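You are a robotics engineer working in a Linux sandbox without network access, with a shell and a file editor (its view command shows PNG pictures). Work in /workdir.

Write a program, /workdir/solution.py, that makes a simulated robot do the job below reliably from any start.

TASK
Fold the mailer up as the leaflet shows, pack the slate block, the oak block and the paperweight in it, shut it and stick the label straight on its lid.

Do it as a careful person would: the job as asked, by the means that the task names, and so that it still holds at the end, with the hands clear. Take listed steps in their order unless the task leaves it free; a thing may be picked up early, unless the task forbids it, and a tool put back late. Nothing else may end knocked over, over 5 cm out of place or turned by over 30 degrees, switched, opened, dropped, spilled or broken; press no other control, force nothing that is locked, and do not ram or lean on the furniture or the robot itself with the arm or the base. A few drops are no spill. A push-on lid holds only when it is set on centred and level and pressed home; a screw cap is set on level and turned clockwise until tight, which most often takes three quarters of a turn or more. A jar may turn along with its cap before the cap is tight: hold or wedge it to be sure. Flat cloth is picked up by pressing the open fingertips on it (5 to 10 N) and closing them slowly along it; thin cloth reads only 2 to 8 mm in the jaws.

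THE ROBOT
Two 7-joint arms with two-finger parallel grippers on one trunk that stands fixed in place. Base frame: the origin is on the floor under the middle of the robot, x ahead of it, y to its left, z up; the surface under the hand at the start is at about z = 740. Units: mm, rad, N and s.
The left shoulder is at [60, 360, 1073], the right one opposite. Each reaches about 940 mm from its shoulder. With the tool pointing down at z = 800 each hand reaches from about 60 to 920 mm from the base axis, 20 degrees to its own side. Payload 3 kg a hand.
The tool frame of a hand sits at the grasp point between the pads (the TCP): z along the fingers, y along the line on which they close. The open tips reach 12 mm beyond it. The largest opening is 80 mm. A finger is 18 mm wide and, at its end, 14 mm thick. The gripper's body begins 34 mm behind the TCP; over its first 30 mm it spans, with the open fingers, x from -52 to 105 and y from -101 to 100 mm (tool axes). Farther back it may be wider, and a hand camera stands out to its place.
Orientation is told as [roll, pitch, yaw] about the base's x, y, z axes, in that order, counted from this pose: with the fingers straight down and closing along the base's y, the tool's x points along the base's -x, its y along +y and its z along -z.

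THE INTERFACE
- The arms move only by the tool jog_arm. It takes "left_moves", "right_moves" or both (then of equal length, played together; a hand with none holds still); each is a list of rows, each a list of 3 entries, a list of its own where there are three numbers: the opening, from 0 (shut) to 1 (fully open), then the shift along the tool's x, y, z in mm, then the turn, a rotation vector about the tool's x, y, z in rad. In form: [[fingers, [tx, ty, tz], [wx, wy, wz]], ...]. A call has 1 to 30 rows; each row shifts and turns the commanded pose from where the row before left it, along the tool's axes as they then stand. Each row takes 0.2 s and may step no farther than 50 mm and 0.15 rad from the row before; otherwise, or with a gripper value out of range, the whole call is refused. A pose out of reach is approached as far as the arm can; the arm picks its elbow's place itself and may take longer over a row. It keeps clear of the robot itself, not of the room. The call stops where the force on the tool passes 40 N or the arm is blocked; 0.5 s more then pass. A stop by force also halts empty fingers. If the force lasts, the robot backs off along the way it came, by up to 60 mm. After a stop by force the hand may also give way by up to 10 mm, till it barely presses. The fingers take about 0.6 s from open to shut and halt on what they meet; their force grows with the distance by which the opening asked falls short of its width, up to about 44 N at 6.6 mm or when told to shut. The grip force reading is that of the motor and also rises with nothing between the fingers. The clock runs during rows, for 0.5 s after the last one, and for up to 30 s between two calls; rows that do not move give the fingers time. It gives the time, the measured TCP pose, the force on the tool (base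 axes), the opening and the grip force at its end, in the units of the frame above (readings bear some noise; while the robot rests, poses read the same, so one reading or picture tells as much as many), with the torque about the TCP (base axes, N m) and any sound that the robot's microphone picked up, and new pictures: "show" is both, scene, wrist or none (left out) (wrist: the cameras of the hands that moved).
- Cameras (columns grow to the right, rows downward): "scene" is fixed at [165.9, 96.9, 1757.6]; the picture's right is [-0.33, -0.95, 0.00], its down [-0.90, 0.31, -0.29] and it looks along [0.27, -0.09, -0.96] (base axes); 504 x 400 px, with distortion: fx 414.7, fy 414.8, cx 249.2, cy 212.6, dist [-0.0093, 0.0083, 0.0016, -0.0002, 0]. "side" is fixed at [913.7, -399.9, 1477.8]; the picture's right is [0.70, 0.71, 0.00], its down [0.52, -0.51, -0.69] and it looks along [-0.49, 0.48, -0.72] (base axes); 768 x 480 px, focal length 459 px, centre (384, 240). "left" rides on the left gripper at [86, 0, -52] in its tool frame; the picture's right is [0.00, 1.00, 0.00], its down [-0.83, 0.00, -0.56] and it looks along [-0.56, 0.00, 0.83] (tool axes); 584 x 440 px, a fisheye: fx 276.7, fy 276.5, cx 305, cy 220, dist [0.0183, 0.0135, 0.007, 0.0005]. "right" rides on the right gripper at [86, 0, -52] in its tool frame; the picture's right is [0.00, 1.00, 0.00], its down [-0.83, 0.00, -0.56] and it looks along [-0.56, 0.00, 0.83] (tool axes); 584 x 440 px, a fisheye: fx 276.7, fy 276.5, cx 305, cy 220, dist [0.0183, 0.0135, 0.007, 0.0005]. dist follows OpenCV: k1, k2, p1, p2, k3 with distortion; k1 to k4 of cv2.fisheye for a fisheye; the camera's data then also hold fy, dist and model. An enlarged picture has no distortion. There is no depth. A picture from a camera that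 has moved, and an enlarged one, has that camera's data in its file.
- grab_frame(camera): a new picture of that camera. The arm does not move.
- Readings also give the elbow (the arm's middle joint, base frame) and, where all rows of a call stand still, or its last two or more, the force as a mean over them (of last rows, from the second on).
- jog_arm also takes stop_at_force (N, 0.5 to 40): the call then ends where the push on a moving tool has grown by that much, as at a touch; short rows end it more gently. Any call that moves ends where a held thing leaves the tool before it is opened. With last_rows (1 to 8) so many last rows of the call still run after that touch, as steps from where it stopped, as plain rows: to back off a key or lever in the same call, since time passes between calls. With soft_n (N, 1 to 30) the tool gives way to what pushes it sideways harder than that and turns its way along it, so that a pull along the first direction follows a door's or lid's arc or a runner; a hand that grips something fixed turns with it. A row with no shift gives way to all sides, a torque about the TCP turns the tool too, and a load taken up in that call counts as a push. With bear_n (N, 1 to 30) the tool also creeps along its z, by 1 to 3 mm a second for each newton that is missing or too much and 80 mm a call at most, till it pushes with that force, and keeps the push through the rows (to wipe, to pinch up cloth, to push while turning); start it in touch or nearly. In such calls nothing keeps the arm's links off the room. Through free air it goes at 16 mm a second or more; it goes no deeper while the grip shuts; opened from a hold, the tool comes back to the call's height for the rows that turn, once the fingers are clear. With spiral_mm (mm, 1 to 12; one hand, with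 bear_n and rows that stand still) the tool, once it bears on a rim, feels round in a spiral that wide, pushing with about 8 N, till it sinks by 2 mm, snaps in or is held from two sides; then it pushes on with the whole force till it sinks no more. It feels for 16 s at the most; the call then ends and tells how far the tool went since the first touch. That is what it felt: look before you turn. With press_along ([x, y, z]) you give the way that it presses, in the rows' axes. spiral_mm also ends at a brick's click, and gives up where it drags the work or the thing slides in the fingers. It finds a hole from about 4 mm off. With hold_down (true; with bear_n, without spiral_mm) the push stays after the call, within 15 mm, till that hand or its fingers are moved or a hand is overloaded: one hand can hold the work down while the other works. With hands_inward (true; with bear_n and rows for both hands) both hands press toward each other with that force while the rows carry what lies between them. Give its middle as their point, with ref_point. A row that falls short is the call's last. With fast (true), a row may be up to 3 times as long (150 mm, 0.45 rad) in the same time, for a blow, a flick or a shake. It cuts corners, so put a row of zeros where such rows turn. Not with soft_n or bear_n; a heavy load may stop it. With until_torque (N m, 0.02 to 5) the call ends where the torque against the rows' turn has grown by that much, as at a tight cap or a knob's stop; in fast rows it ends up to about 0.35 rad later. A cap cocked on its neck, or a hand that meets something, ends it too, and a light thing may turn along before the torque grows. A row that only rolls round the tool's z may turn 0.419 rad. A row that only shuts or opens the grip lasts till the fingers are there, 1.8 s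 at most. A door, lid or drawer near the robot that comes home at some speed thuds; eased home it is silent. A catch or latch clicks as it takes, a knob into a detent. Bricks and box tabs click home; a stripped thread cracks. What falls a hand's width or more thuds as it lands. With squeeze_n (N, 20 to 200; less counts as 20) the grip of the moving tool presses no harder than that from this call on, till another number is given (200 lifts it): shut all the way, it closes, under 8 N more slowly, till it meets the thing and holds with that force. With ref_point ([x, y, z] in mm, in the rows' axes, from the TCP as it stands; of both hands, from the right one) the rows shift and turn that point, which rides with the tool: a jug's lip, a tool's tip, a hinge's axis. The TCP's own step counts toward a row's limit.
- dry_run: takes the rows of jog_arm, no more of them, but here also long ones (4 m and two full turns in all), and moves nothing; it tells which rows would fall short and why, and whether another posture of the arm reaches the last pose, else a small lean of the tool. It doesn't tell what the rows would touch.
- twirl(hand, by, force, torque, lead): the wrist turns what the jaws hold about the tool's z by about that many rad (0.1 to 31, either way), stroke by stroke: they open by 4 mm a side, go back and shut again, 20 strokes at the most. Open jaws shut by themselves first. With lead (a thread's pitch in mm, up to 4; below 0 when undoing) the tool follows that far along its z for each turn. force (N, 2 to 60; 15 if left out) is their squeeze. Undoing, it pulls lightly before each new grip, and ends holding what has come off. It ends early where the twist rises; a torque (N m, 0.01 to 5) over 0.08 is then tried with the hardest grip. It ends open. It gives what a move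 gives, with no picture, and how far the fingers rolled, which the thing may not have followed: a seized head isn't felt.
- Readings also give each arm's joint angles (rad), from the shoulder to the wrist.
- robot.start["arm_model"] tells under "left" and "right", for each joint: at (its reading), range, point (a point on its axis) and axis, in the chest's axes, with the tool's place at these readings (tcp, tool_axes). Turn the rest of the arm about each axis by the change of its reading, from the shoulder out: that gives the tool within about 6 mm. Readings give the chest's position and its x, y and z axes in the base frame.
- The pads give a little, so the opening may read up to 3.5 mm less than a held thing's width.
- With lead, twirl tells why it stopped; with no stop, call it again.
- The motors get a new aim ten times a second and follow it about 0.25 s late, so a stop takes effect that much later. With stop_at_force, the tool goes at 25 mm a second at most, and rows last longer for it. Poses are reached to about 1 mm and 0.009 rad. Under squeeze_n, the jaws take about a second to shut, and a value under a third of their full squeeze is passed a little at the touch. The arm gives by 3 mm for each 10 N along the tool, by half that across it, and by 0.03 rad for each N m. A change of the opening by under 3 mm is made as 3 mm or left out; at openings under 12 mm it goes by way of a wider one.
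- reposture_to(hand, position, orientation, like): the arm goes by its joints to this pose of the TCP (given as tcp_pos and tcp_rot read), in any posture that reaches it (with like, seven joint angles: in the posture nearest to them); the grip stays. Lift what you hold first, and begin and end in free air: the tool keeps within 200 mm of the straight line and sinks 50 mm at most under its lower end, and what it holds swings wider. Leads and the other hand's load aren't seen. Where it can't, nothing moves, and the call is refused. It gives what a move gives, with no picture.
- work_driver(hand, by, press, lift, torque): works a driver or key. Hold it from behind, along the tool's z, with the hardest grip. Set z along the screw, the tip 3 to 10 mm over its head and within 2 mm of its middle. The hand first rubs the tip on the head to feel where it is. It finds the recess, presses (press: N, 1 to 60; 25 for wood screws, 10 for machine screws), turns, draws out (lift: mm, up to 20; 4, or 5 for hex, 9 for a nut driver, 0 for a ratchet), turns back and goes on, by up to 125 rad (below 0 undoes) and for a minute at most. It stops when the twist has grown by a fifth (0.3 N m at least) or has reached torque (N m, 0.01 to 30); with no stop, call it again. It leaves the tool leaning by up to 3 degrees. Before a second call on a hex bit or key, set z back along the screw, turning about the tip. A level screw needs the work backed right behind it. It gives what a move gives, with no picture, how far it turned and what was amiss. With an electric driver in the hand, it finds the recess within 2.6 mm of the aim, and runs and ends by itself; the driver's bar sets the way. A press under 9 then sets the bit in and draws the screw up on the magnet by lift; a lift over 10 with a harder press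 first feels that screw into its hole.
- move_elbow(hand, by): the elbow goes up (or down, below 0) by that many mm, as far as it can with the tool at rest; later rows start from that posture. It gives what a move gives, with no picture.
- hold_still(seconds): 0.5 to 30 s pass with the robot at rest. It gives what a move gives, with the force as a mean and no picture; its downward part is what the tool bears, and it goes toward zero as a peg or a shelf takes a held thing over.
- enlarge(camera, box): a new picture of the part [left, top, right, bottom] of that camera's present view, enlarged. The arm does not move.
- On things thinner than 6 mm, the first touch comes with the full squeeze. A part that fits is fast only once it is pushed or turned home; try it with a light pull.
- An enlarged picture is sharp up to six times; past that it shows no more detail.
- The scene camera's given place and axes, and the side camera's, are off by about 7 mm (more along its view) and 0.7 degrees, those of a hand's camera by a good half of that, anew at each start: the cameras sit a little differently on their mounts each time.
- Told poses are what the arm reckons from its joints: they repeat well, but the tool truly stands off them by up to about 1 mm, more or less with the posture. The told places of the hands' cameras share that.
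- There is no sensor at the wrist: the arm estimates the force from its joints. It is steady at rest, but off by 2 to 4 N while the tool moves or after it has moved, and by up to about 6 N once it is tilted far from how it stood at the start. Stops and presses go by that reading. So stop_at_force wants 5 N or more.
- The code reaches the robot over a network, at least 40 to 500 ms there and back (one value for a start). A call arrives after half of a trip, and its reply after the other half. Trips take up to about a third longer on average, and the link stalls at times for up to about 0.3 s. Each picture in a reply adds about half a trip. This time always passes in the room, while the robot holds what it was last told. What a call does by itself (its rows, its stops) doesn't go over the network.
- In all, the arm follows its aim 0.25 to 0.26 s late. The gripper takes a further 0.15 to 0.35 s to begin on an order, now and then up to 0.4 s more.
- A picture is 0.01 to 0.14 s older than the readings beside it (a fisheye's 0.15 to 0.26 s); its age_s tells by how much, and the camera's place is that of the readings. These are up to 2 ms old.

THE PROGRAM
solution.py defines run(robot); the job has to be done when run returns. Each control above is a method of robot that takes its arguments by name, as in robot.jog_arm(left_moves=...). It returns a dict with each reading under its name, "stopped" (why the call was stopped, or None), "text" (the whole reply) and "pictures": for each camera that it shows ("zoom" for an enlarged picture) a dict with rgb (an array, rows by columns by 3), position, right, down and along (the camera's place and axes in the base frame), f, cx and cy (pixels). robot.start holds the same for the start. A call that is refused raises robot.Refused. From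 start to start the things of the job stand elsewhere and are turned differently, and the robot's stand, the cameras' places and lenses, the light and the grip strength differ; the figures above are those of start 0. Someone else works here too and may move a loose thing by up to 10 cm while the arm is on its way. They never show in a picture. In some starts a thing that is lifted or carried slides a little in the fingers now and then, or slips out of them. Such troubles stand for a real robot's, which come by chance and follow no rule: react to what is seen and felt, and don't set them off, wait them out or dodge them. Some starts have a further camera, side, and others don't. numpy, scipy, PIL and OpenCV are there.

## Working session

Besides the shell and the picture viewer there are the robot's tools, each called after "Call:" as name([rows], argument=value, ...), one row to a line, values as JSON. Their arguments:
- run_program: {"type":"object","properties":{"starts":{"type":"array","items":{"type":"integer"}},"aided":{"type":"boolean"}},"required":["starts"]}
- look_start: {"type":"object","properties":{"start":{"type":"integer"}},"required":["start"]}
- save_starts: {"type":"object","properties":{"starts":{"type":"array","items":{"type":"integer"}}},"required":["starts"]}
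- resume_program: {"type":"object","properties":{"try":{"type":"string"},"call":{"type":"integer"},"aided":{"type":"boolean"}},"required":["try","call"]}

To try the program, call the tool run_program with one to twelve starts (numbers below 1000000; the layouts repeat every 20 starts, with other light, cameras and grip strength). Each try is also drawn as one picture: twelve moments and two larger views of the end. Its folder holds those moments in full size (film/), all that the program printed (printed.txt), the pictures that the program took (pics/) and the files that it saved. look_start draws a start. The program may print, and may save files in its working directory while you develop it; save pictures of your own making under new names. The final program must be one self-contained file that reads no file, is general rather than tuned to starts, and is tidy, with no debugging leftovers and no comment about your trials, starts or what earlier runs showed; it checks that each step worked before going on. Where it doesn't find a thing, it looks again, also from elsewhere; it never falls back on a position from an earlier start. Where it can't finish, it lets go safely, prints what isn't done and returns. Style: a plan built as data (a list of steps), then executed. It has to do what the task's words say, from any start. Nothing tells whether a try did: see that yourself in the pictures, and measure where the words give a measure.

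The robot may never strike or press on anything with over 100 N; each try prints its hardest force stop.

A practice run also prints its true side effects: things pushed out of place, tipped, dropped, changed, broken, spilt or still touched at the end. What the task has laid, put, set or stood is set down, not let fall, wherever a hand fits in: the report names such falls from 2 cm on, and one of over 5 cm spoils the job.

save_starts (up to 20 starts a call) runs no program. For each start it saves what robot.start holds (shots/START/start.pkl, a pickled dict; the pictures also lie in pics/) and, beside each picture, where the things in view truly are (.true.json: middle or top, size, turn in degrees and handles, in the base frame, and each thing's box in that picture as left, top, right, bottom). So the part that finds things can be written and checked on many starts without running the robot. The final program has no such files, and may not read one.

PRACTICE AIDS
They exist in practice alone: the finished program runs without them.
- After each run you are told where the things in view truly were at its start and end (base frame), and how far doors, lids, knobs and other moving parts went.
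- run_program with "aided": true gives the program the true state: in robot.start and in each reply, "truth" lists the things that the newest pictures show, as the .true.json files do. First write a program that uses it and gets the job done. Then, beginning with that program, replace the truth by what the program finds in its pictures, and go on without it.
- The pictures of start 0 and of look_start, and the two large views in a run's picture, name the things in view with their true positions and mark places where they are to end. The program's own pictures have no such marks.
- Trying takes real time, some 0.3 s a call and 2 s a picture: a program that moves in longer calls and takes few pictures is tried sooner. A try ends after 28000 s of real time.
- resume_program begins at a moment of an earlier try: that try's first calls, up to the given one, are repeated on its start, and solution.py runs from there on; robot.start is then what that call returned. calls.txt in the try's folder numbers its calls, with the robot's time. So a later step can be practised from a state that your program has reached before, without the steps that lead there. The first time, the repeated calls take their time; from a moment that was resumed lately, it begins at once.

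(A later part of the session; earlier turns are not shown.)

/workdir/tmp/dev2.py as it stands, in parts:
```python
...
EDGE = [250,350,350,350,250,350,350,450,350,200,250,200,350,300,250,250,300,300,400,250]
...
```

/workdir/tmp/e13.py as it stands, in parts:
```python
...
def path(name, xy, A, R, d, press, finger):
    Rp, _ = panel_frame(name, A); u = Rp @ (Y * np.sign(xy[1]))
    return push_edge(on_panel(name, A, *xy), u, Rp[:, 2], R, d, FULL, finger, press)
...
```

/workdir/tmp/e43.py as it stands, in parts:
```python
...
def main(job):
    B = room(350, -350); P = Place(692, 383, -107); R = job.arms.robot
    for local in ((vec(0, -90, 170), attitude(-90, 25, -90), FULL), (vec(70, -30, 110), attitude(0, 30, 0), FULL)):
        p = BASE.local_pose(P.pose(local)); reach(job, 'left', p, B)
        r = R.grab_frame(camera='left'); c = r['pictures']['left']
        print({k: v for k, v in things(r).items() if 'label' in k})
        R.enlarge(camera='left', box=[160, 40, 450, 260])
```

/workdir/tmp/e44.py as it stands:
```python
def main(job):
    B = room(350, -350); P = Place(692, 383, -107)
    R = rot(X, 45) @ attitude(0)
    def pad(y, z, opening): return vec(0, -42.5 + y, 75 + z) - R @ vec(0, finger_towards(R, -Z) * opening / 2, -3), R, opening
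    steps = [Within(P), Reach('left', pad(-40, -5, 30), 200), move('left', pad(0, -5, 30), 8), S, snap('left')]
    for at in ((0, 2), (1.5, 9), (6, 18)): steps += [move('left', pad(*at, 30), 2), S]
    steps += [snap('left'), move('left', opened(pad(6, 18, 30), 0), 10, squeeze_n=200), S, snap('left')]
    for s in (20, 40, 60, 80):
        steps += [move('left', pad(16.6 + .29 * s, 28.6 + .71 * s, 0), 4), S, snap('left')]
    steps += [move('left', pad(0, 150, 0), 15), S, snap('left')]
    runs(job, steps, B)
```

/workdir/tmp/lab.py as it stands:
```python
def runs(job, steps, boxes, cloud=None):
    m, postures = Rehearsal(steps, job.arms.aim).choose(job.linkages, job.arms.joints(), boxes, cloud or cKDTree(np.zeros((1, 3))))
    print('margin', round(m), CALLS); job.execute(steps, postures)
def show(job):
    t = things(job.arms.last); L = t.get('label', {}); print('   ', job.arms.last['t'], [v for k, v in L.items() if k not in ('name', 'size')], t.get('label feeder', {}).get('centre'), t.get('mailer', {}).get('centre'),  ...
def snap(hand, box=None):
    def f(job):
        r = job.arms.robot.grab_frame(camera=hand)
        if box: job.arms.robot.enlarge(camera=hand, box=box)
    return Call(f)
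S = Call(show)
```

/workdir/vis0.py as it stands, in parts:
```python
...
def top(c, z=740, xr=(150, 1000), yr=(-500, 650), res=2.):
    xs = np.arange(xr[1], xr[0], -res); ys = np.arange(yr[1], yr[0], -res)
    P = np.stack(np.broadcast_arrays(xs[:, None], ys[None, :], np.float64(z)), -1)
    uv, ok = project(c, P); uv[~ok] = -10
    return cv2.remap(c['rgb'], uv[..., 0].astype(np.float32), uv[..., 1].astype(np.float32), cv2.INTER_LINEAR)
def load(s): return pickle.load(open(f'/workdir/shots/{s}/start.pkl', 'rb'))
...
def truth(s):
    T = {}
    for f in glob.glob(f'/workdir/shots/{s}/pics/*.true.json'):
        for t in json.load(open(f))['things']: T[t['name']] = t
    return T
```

View /workdir/tmp/a.png

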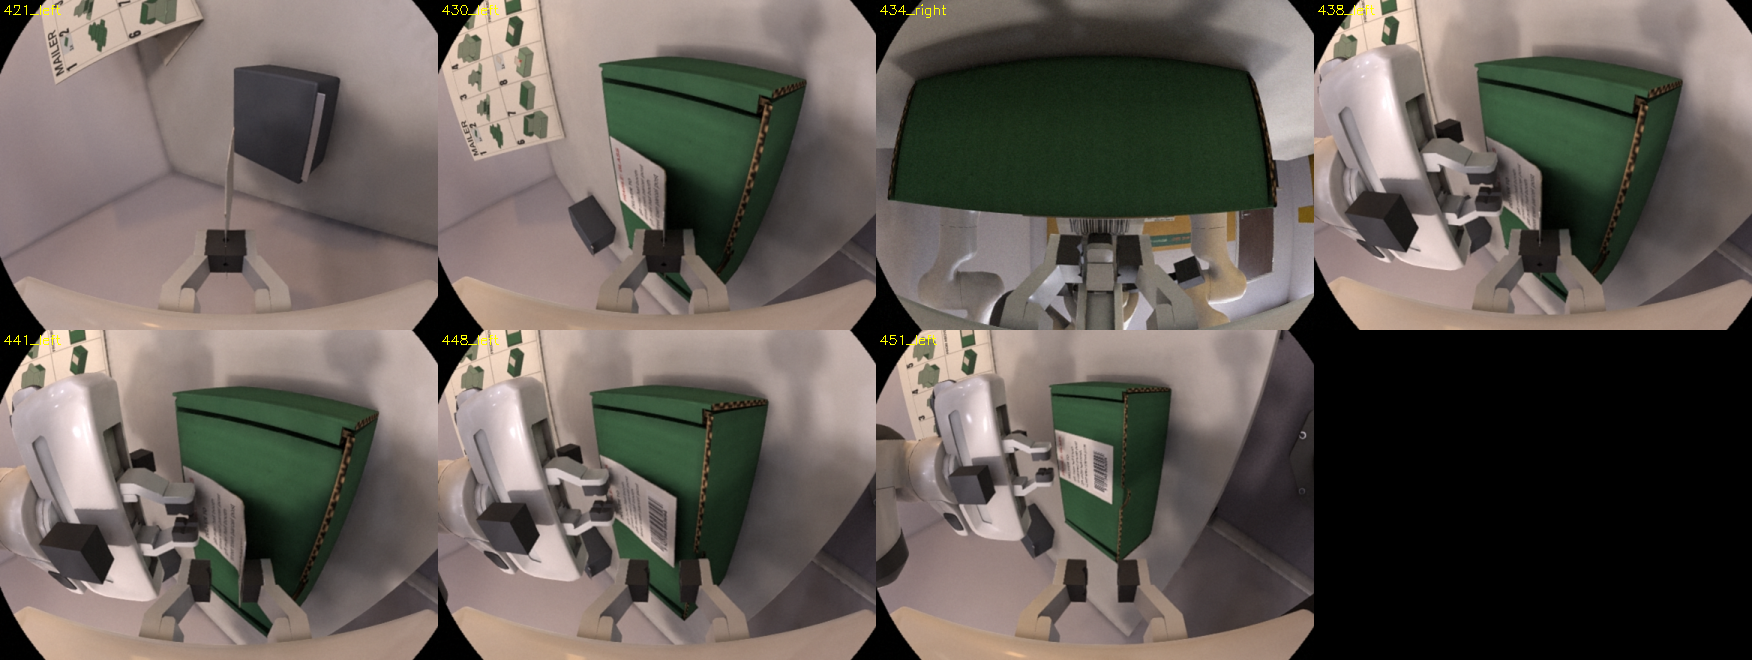

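```bash
cd /workdir
cat > tmp/sheet2.py <<'EOF'
import sys; sys.path.insert(0, '/workdir'); sys.path.insert(0, '/workdir/tmp')
from vis0 import *; from layouts import *
ims = []
for s in range(20):
    st = load(s); c = st['pictures'].get('side') or st['pictures']['scene']; c = st['pictures']['scene']
    im = top(c, xr=(150, 1200), yr=(-520, 700), res=3.2)[..., ::-1].copy()
    px = lambda x, y: (int((700 - y) / 3.2), int((1200 - x) / 3.2))
    for x in (EDGE[s], EDGE[s] + 500): cv2.line(im, px(x, 700), px(x, -520), (0, 0, 255), 1)
    cv2.line(im, px(150, -350), px(1200, -350), (255, 0, 0), 1); cv2.line(im, px(150, 540), px(1200, 540), (255, 0, 0), 1)
    cv2.putText(im, str(s) + ('' if 'side' in st['pictures'] else ' noside'), (3, 18), 0, .6, (0, 255, 255), 2); ims.append(im)
cv2.imwrite('/workdir/tmp/a.png', np.vstack([np.hstack(ims[i:i + 5]) for i in range(0, 20, 5)]))
print([(k, v) for k, v in truth(8).items() if not k.startswith('mailer')])
EOF
python3 tmp/sheet2.py | cut -c1-2500
```

```text
[('slate block', {'name': 'slate block', 'centre': [777.0, -94.0, 748.0], 'size': [70.0, 34.0, 16.0], 'yaw': -9.0, 'tilt': 0, 'foot_top_z': [740.0, 756.0], 'box': [137, 282, 164, 314]}), ('oak block', {'name': 'oak block', 'centre': [777.0, -162.0, 748.0], 'size': [56.0, 44.0, 16.0], 'yaw': 4.0, 'tilt': 0, 'foot_top_z': [740.0, 756.0], 'box': [108, 282, 140, 309]}), ('paperweight', {'name': 'paperweight', 'centre': [607.0, -241.0, 749.0], 'size': [52.0, 40.0, 18.0], 'yaw': -11.0, 'tilt': 0, 'foot_top_z': [740.0, 758.0], 'box': [44, 210, 73, 242]}), ('label', {'name': 'label', 'centre': [692.0, 383.0, 815.0], 'size': [60.0, 85.0, 0.0], 'yaw': -107.0, 'tilt': 0, 'foot_top_z': [814.0, 816.0], 'box': [409, 277, 461, 311]})]
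```

View /workdir/tmp/a.png

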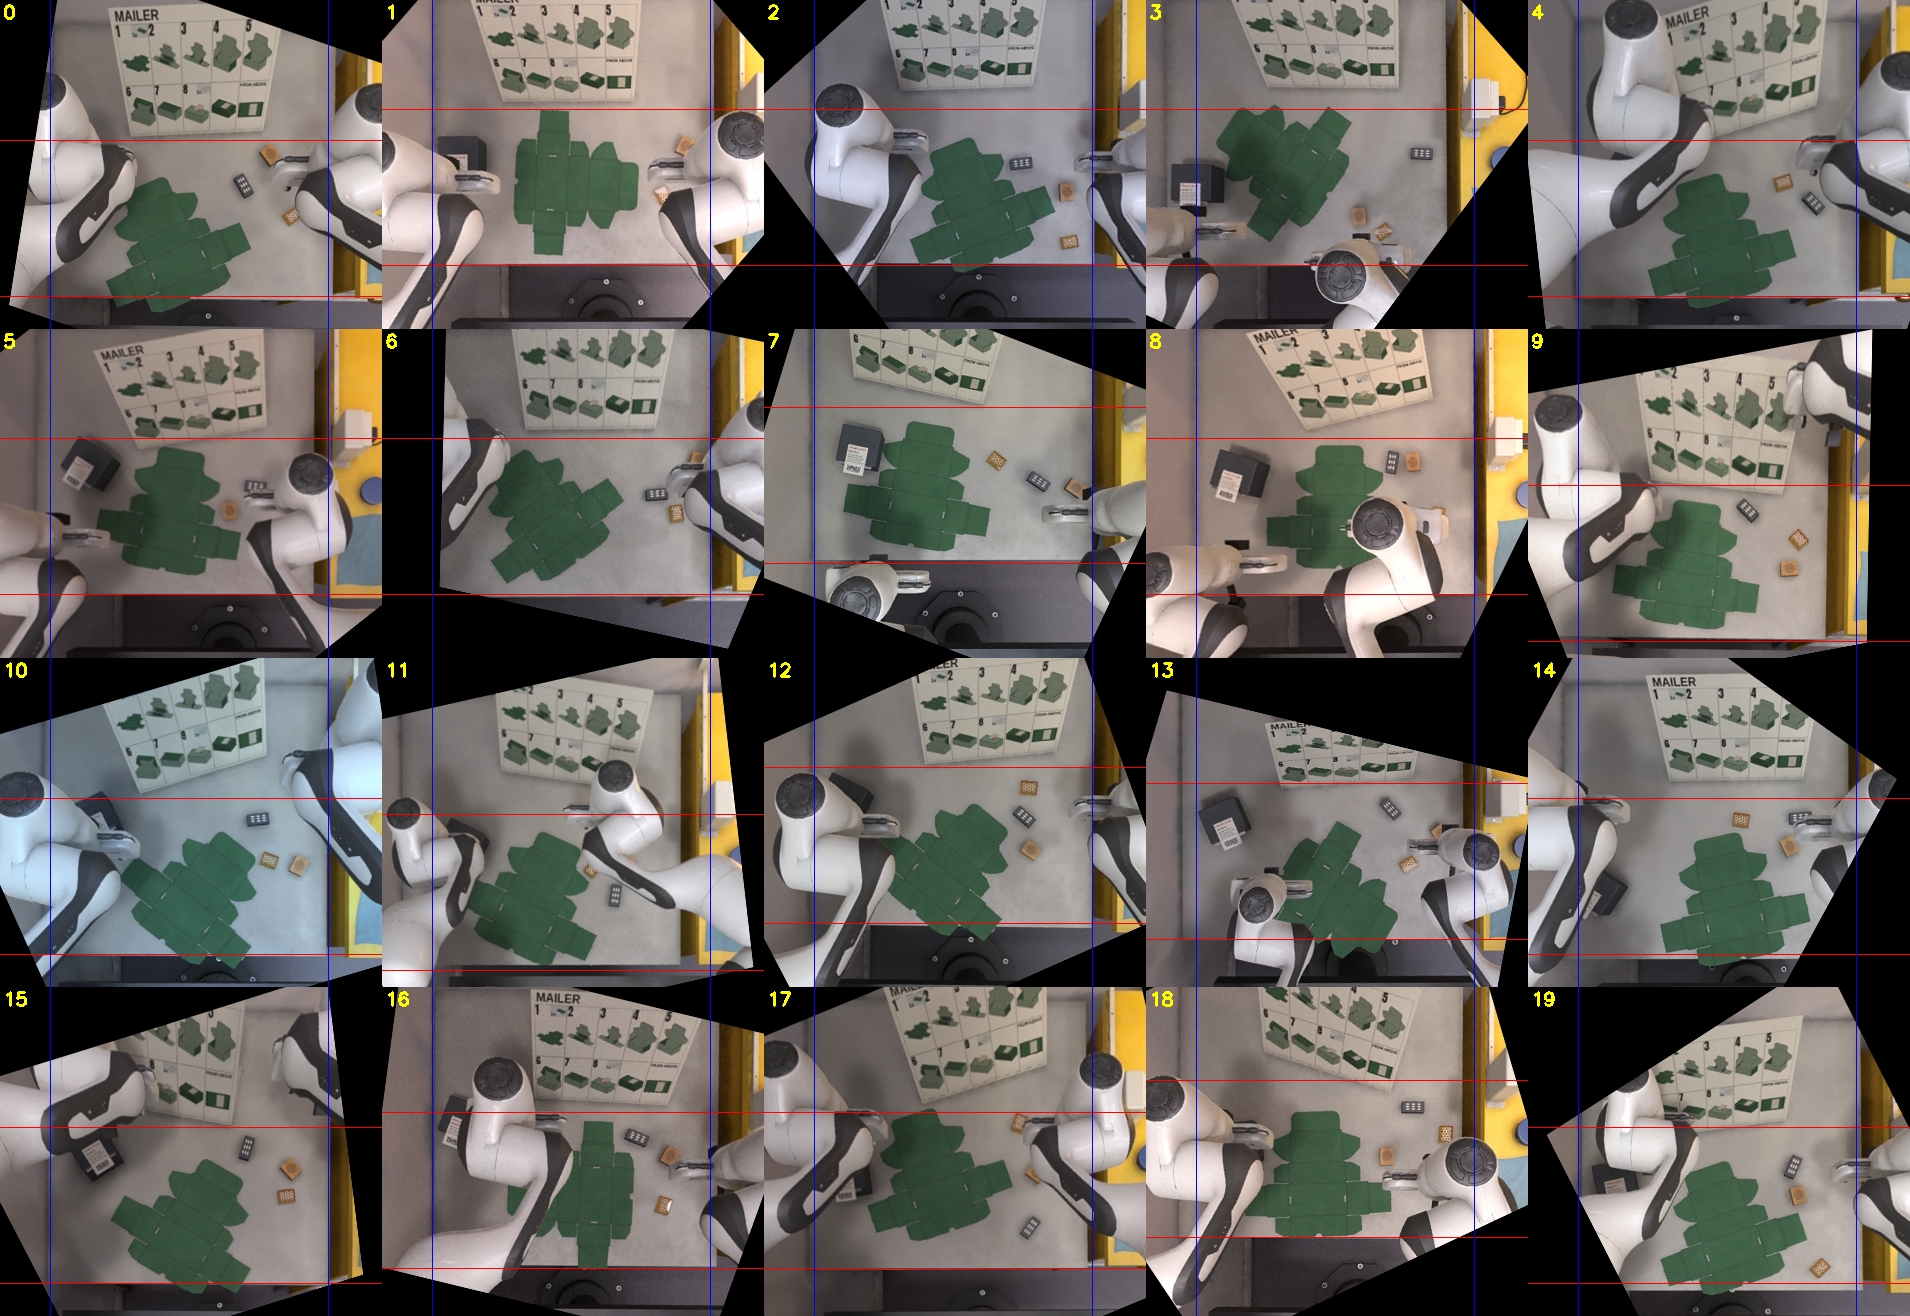

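```bash
cd /workdir && ls && wc -l src/* tmp/dev2.py tmp/pack.py tmp/e44.py tmp/e45.py tmp/lab.py tmp/fake2.py && cat exp.sh
```

```text
chk.py
exp.sh
fake.py
kin.py
lib.py
old
pics
runs
shots
solution.py
src
start0
tmp
vis0.py
  191 src/10_geo.py
  104 src/15_model.py
  134 src/20_steps.py
   68 src/25_arms.py
  305 src/40_folds.py
   53 src/60_job.py
   90 tmp/dev2.py
   20 tmp/pack.py
   11 tmp/e44.py
   17 tmp/e45.py
   11 tmp/lab.py
   30 tmp/fake2.py
 1034 total
#!/bin/bash
cat /workdir/src/[1-6]*.py /workdir/tmp/dev2.py "$@" > /workdir/solution.py
```

```bash
cd /workdir && cat src/00* 2>/dev/null; cat src/10_geo.py src/15_model.py
```

```text
from collections import namedtuple
from itertools import product

import cv2
import numpy as np
from scipy.optimize import least_squares
from scipy.spatial import cKDTree
from scipy.spatial.transform import Rotation

X, Y, Z = np.eye(3)
HANDS = ('left', 'right')
TABLE = 740.
FULL = 80.                      # the jaws' largest opening
DOWN = np.diag([-1., 1., -1.])  # the tool's axes at zero roll, pitch and yaw


class Setback(Exception):
    """A step did not do what it was meant to do."""


# ================================================================ geometry
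# Lengths are in mm and angles in degrees. A pose is (position, tool axes, opening of the jaws).

def vec(*v):
    return np.array(v, float)


def unit(v):
    return np.asarray(v, float) / np.linalg.norm(v)


def cross_matrix(v):
    return np.array([[0, -v[2], v[1]], [v[2], 0, -v[0]], [-v[1], v[0], 0]])


def rot(axis, degrees):
    K, angle = cross_matrix(unit(axis)), np.radians(degrees)
    return np.eye(3) + np.sin(angle) * K + (1 - np.cos(angle)) * K @ K


def wrapped(angle, period=360):
    return (angle + period / 2) % period - period / 2


def attitude(camera, lean=0., towards=0.):
    """Tool axes of a hand that points down with its camera at the bearing `camera`, and then has
    its wrist leant by `lean` towards the bearing `towards` (counted from x to y)."""
    return rot(rot(Z, towards) @ Y, lean) @ rot(Z, camera + 180) @ DOWN


def shifted(pose, x=0., y=0., z=0.):
    return pose[0] + vec(x, y, z), pose[1], pose[2]


def backed(pose, distance):
    return pose[0] - distance * pose[1][:, 2], pose[1], pose[2]


def opened(pose, opening):
    return pose[0], pose[1], opening


def mirrored(pose):
    return pose[0] * (-1, 1, 1), np.diag([-1, 1, 1]) @ pose[1] @ np.diag([1, -1, 1]), pose[2]


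class Place:
    """Where a thing stands on the table. With side = -1, poses in its frame are mirrored in x."""

    def __init__(self, x, y, yaw, side=1):
        self.x, self.y, self.yaw, self.side = x, y, yaw, side
        self.origin, self.axes = vec(x, y, TABLE), rot(Z, yaw) * (side, 1, 1)

    def seen_from(self, side):
        return Place(self.x, self.y, self.yaw, side)

    def points(self, local):
        return self.origin + np.asarray(local) @ self.axes.T

    def local(self, points):
        return (np.asarray(points) - self.origin) @ self.axes

    def pose(self, local):
        return self.points(local[0]), self.axes @ local[1] * (1, self.side, 1), local[2]

    def local_pose(self, pose):
        return self.local(pose[0]), self.axes.T @ pose[1] * (1, self.side, 1), pose[2]

    def towards(self, other, share):
        return Place(self.x + share * (other.x - self.x), self.y + share * (other.y - self.y),
                     self.yaw + share * wrapped(other.yaw - self.yaw), self.side)

    def distance(self, other):
        return np.hypot(other.x - self.x, other.y - self.y)


BASE = Place(0, 0, 0)


# ---------------------------------------------------------------- the fingers

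def finger_towards(R, direction):
    return 1 if R[:, 1] @ direction > 0 else -1


def support(R, points, push):
    """How far ahead, along `push`, the foremost of these points of the tool lies."""
    return (np.array(points, float) @ R.T @ push).max() * push


def tip_at(point, push, R, opening=0., finger=0):
    """The pose whose fingertip (+1 or -1; 0 for both) pushes on a face at `point`."""
    ys = (finger * opening / 2, finger * (opening / 2 + 14)) if finger else (-opening / 2 - 14, opening / 2 + 14)
    corners = np.array([(x, y, 12.) for x in (-8.7, 8.7) for y in ys])
    middle = corners.mean(0)
    return point - support(R, corners - middle, push) - R @ middle, R, opening


# ---------------------------------------------------------------- the mailer
# Its frame: x along the long walls, y towards the lid, z up from the table.

BOARD = 3.
FRONT_EDGE, LID_EDGE, TUCK_EDGE, FLAP_EDGE = -118.3, 218., 280., 232.5


def make_panels():
    """name: (parent, a point on the crease, the crease's axis, the outline on the flat blank)"""
    def whole(*half):
        return list(half) + [(-x, y) for x, y in half[::-1]]

    panels = {
        'floor': (None, (0, 0), X, whole((93.3, -51.5), (93.3, 51.5))),
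        'front': ('floor', (0, -51.5), -X, whole((90, -51.5), (90, -118.3), (11, -118.3), (9, -112.5), (4, -108.3))),
        'back': ('floor', (0, 51.5), X, whole((90, 51.5), (90, 118.3))),
        'lid': ('back', (0, 118.3), X, whole((82, 118.3), (82, 218))),
        'tuck': ('lid', (0, 218), X, whole((77.5, 218), (77.5, 260), (74, 270), (62, 279), (53, 280))),
    }
    ear = [(90, 54.7), (132.5, 54.7), (137.5, 59.5), (137.5, 100), (112, 115), (90, 115.5)]
    wing = [(82, 121), (96, 126), (108, 132), (119, 141), (130, 153), (140, 165.5), (140, 192), (82, 213)]
    for s in (1, -1):
        for name, parent, crease, outline in (
                ('front ear', 'front', 90, [(x, -y) for x, y in ear]),
                ('back ear', 'back', 90, ear),
                ('outer', 'floor', 93.3, [(93.3, -53), (160.3, -53), (160.3, 53), (93.3, 53)]),
                ('rim', ('outer', s), 160.3, [(160.3, -50), (167.1, -50), (167.1, 50), (160.3, 50)]),
                ('inner', ('rim', s), 167.1, [(167.1, -48.5), (232.5, -45.3), (232.5, 45.3), (167.1, 48.5)]),
                ('wing', 'lid', 82, wing)):
            panels[name, s] = (parent, (s * crease, 0), -s * Y, [(s * x, y) for x, y in outline])
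    return panels


PANELS = make_panels()


def panel_frame(name, angles):
    """(R, t) that takes points of the flat blank on this panel to where they are once folded."""
    parent, point, axis, _ = PANELS[name]
    if parent is None:
        return np.eye(3), np.zeros(3)
    R, t = panel_frame(parent, angles)
    if not angles.get(name):
        return R, t
    turn, pivot = rot(axis, angles[name]), vec(*point, BOARD / 2)
    return R @ turn, t + R @ (pivot - turn @ pivot)


def on_panel(name, angles, x, y, z=0.):
    R, t = panel_frame(name, angles)
    return t + R @ vec(x, y, z)


def panel_normal(name, angles):
    return panel_frame(name, angles)[0][:, 2]


def along_outline(outline, spacing):
    corners = np.array(outline, float)
    return np.vstack([np.linspace(a, b, 1 + int(np.linalg.norm(b - a) / spacing), endpoint=False)
                      for a, b in zip(corners, np.roll(corners, -1, 0))])


def mailer_points(angles):
    """A coarse cloud of points on the mailer, in its own frame."""
    clouds = []
    for name, (_, _, _, outline) in PANELS.items():
        R, t = panel_frame(name, angles)
        flat = along_outline(outline, 35)
        clouds.append(np.c_[flat, np.full(len(flat), BOARD / 2)] @ R.T + t)
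    return np.vstack(clouds)


# ================================================================ a model of the arms and the room

class Linkage:
    """Kinematics of one arm, for many postures (rows of joint angles) at a time."""

    # Balls that cover the hand, in the tool's frame: x, y, z and radius.
    HAND = np.array([(0, 0, z, 46) for z in (-245, -210, -175, -140)]
                    + [(0, y, -62, 28) for y in np.linspace(-75, 75, 7)]
                    + [(93, 0, -60, 20), (74, 0, -73, 14), (54, 0, -87, 14), (-32, 0, -62, 22)]
                    + [(0, y, z, 14) for y in (-47, 47) for z in (-2, -22)], float)

    def __init__(self, start, hand):
        model, chest = start['arm_model'][hand], vec(*start['chest position'])
        self.at, self.range = np.array(model['at']), np.array(model['range'])
        self.points = np.array(model['point']) + chest
        self.axes = np.array([unit(axis) for axis in model['axis']])
        self.crosses = [cross_matrix(axis) for axis in self.axes]
        self.tcp, self.tool = np.array(model['tcp']) + chest, np.array(model['tool_axes']).T
        self.handedness = 1 if hand == 'right' else -1
        self.rest = vec(0, -.3, 0, 2.55, 0, .87, 0)
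        self.seeds = np.random.default_rng(0).uniform([-2, -1.2, -2.4, 1.2, -2, 0, -3], [2, 1.2, 2.4, 2.8, 2, 2.4, 1.5], (70, 7))

    def forward(self, q):
        R, t = np.tile(np.eye(3), (len(q), 1, 1)), np.zeros((len(q), 3))
        points, axes = np.empty((2, len(q), 7, 3))
        sines, cosines = np.sin(q - self.at)[:, :, None, None], np.cos(q - self.at)[:, :, None, None]
        for i, K in enumerate(self.crosses):
            points[:, i], axes[:, i] = R @ self.points[i] + t, R @ self.axes[i]
            R = R @ (np.eye(3) + sines[:, i] * K + (1 - cosines[:, i]) * (K @ K))
            t = points[:, i] - R @ self.points[i]
        return R @ self.tcp + t, R @ self.tool, points, axes

    def follow(self, q, p, R, rounds=2):
        """The postures after the least change that takes the tool to a pose, and how far they miss it."""
        for _ in range(rounds):
            tcp, tool, points, axes = self.forward(q)
            error = np.c_[(p - tcp) / 300, Rotation.from_matrix(R @ tool.transpose(0, 2, 1)).as_rotvec()]
            J = np.concatenate([np.cross(axes, tcp[:, None] - points) / 300, axes], 2)
            change = (J @ np.linalg.solve(J.transpose(0, 2, 1) @ J + 1e-3 * np.eye(6), error[:, :, None]))[:, :, 0]
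            q = q + change / np.maximum(1, abs(change).max(1, keepdims=True) / .5)
        return q, 300 * np.linalg.norm(error, axis=1)

    def postures(self, p, R, known):
        """Postures of many kinds that reach a pose, the one next to `known` first."""
        q = np.vstack([known, self.rest, self.seeds])
        for _ in range(24):
            q, miss = self.follow(np.clip(q, *self.range.T), p, R, 1)
        found = []
        for candidate in q[(miss < 2) & (self.slack(q) > .05)]:
            if all(abs(candidate - other).max() > .25 for other in found):
                found.append(candidate)
        return np.array(found).reshape(-1, 7)

    def slack(self, q):
        """How far the joints are from their ends, and the elbow from being straight (rad)."""
        return np.minimum(np.minimum(q - self.range[:, 0], self.range[:, 1] - q).min(-1), q[..., 3] - .55)

    def balls(self, q):
        """Balls (x, y, z, radius) that cover the arm: 7 on its pillar and upper arm, 17 on the forearm, then the hand."""
        tcp, tool, points, axes = self.forward(q)
        shoulder, elbow, wrist, hub = points[:, 1], points[:, 3], points[:, 4], self.handedness * axes[:, 5]
        back = axes[:, 4] * np.sign((axes[:, 4] * (elbow - wrist)).sum(1, keepdims=True))
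        rods = [(shoulder - 280 * Z, shoulder, 75, 4), (.7 * shoulder + .3 * points[:, 2], points[:, 2], 62, 3),
                (elbow - 55 * axes[:, 3], elbow + 55 * axes[:, 3], 58, 3), (wrist + 210 * back, elbow, 60, 4),
                (wrist + 90 * hub + 30 * back, wrist + 50 * hub + 200 * back, 36, 5),
                (wrist, wrist + 80 * hub, 52, 3), (wrist, tcp - 207 * tool[:, :, 2], 48, 2)]
        centres = [np.linspace(a, b, count, axis=1) for a, b, _, count in rods]
        centres.append(tcp[:, None] + self.HAND[:, :3] @ tool.transpose(0, 2, 1))
        radii = np.r_[np.repeat([rod[2] for rod in rods], [rod[3] for rod in rods]), self.HAND[:, 3]]
        return np.dstack([np.concatenate(centres, 1), np.broadcast_to(radii, (len(q), len(radii)))])


UPPER_ARM, FOREARM, ARM, HAND = slice(0, 7), slice(7, 24), slice(0, 24), slice(24, None)


def gap(a, b):
    """The least gap between two sets of balls, for each posture."""
    squares = (a[..., :, None, :3] - b[..., None, :, :3]) ** 2
    return (np.sqrt(squares.sum(-1)) - a[..., :, None, 3] - b[..., None, :, 3]).min((-1, -2))


def gap_between_arms(a, b):
    """How near the hands come to each other is settled by the poses, so it is left out."""
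    return np.minimum(gap(a[..., ARM, :], b), gap(a[..., HAND, :], b[..., ARM, :]))


def clearance(balls, boxes):
    """The least gap between balls and upright boxes (place, lower corner, upper corner)."""
    least = np.full(balls.shape[:-2], 999.)
    for place, lower, upper in boxes:
        local = place.local(balls[..., :3])
        beyond = np.maximum(np.subtract(lower, local), local - upper)
        outside = np.linalg.norm(np.maximum(beyond, 0), axis=-1) + np.minimum(beyond.max(-1), 0)
        least = np.minimum(least, (outside - balls[..., 3]).min(-1))
    return least


def cloud_clearance(balls, cloud):
    gaps = np.full(balls.shape[:-1], 999.)
    near = np.linalg.norm(np.maximum(np.maximum(cloud.mins - balls[..., :3], balls[..., :3] - cloud.maxes), 0), axis=-1) < 130
    gaps[near] = cloud.query(balls[near][:, :3])[0] - balls[near][:, 3]
    return gaps.min(-1)
```

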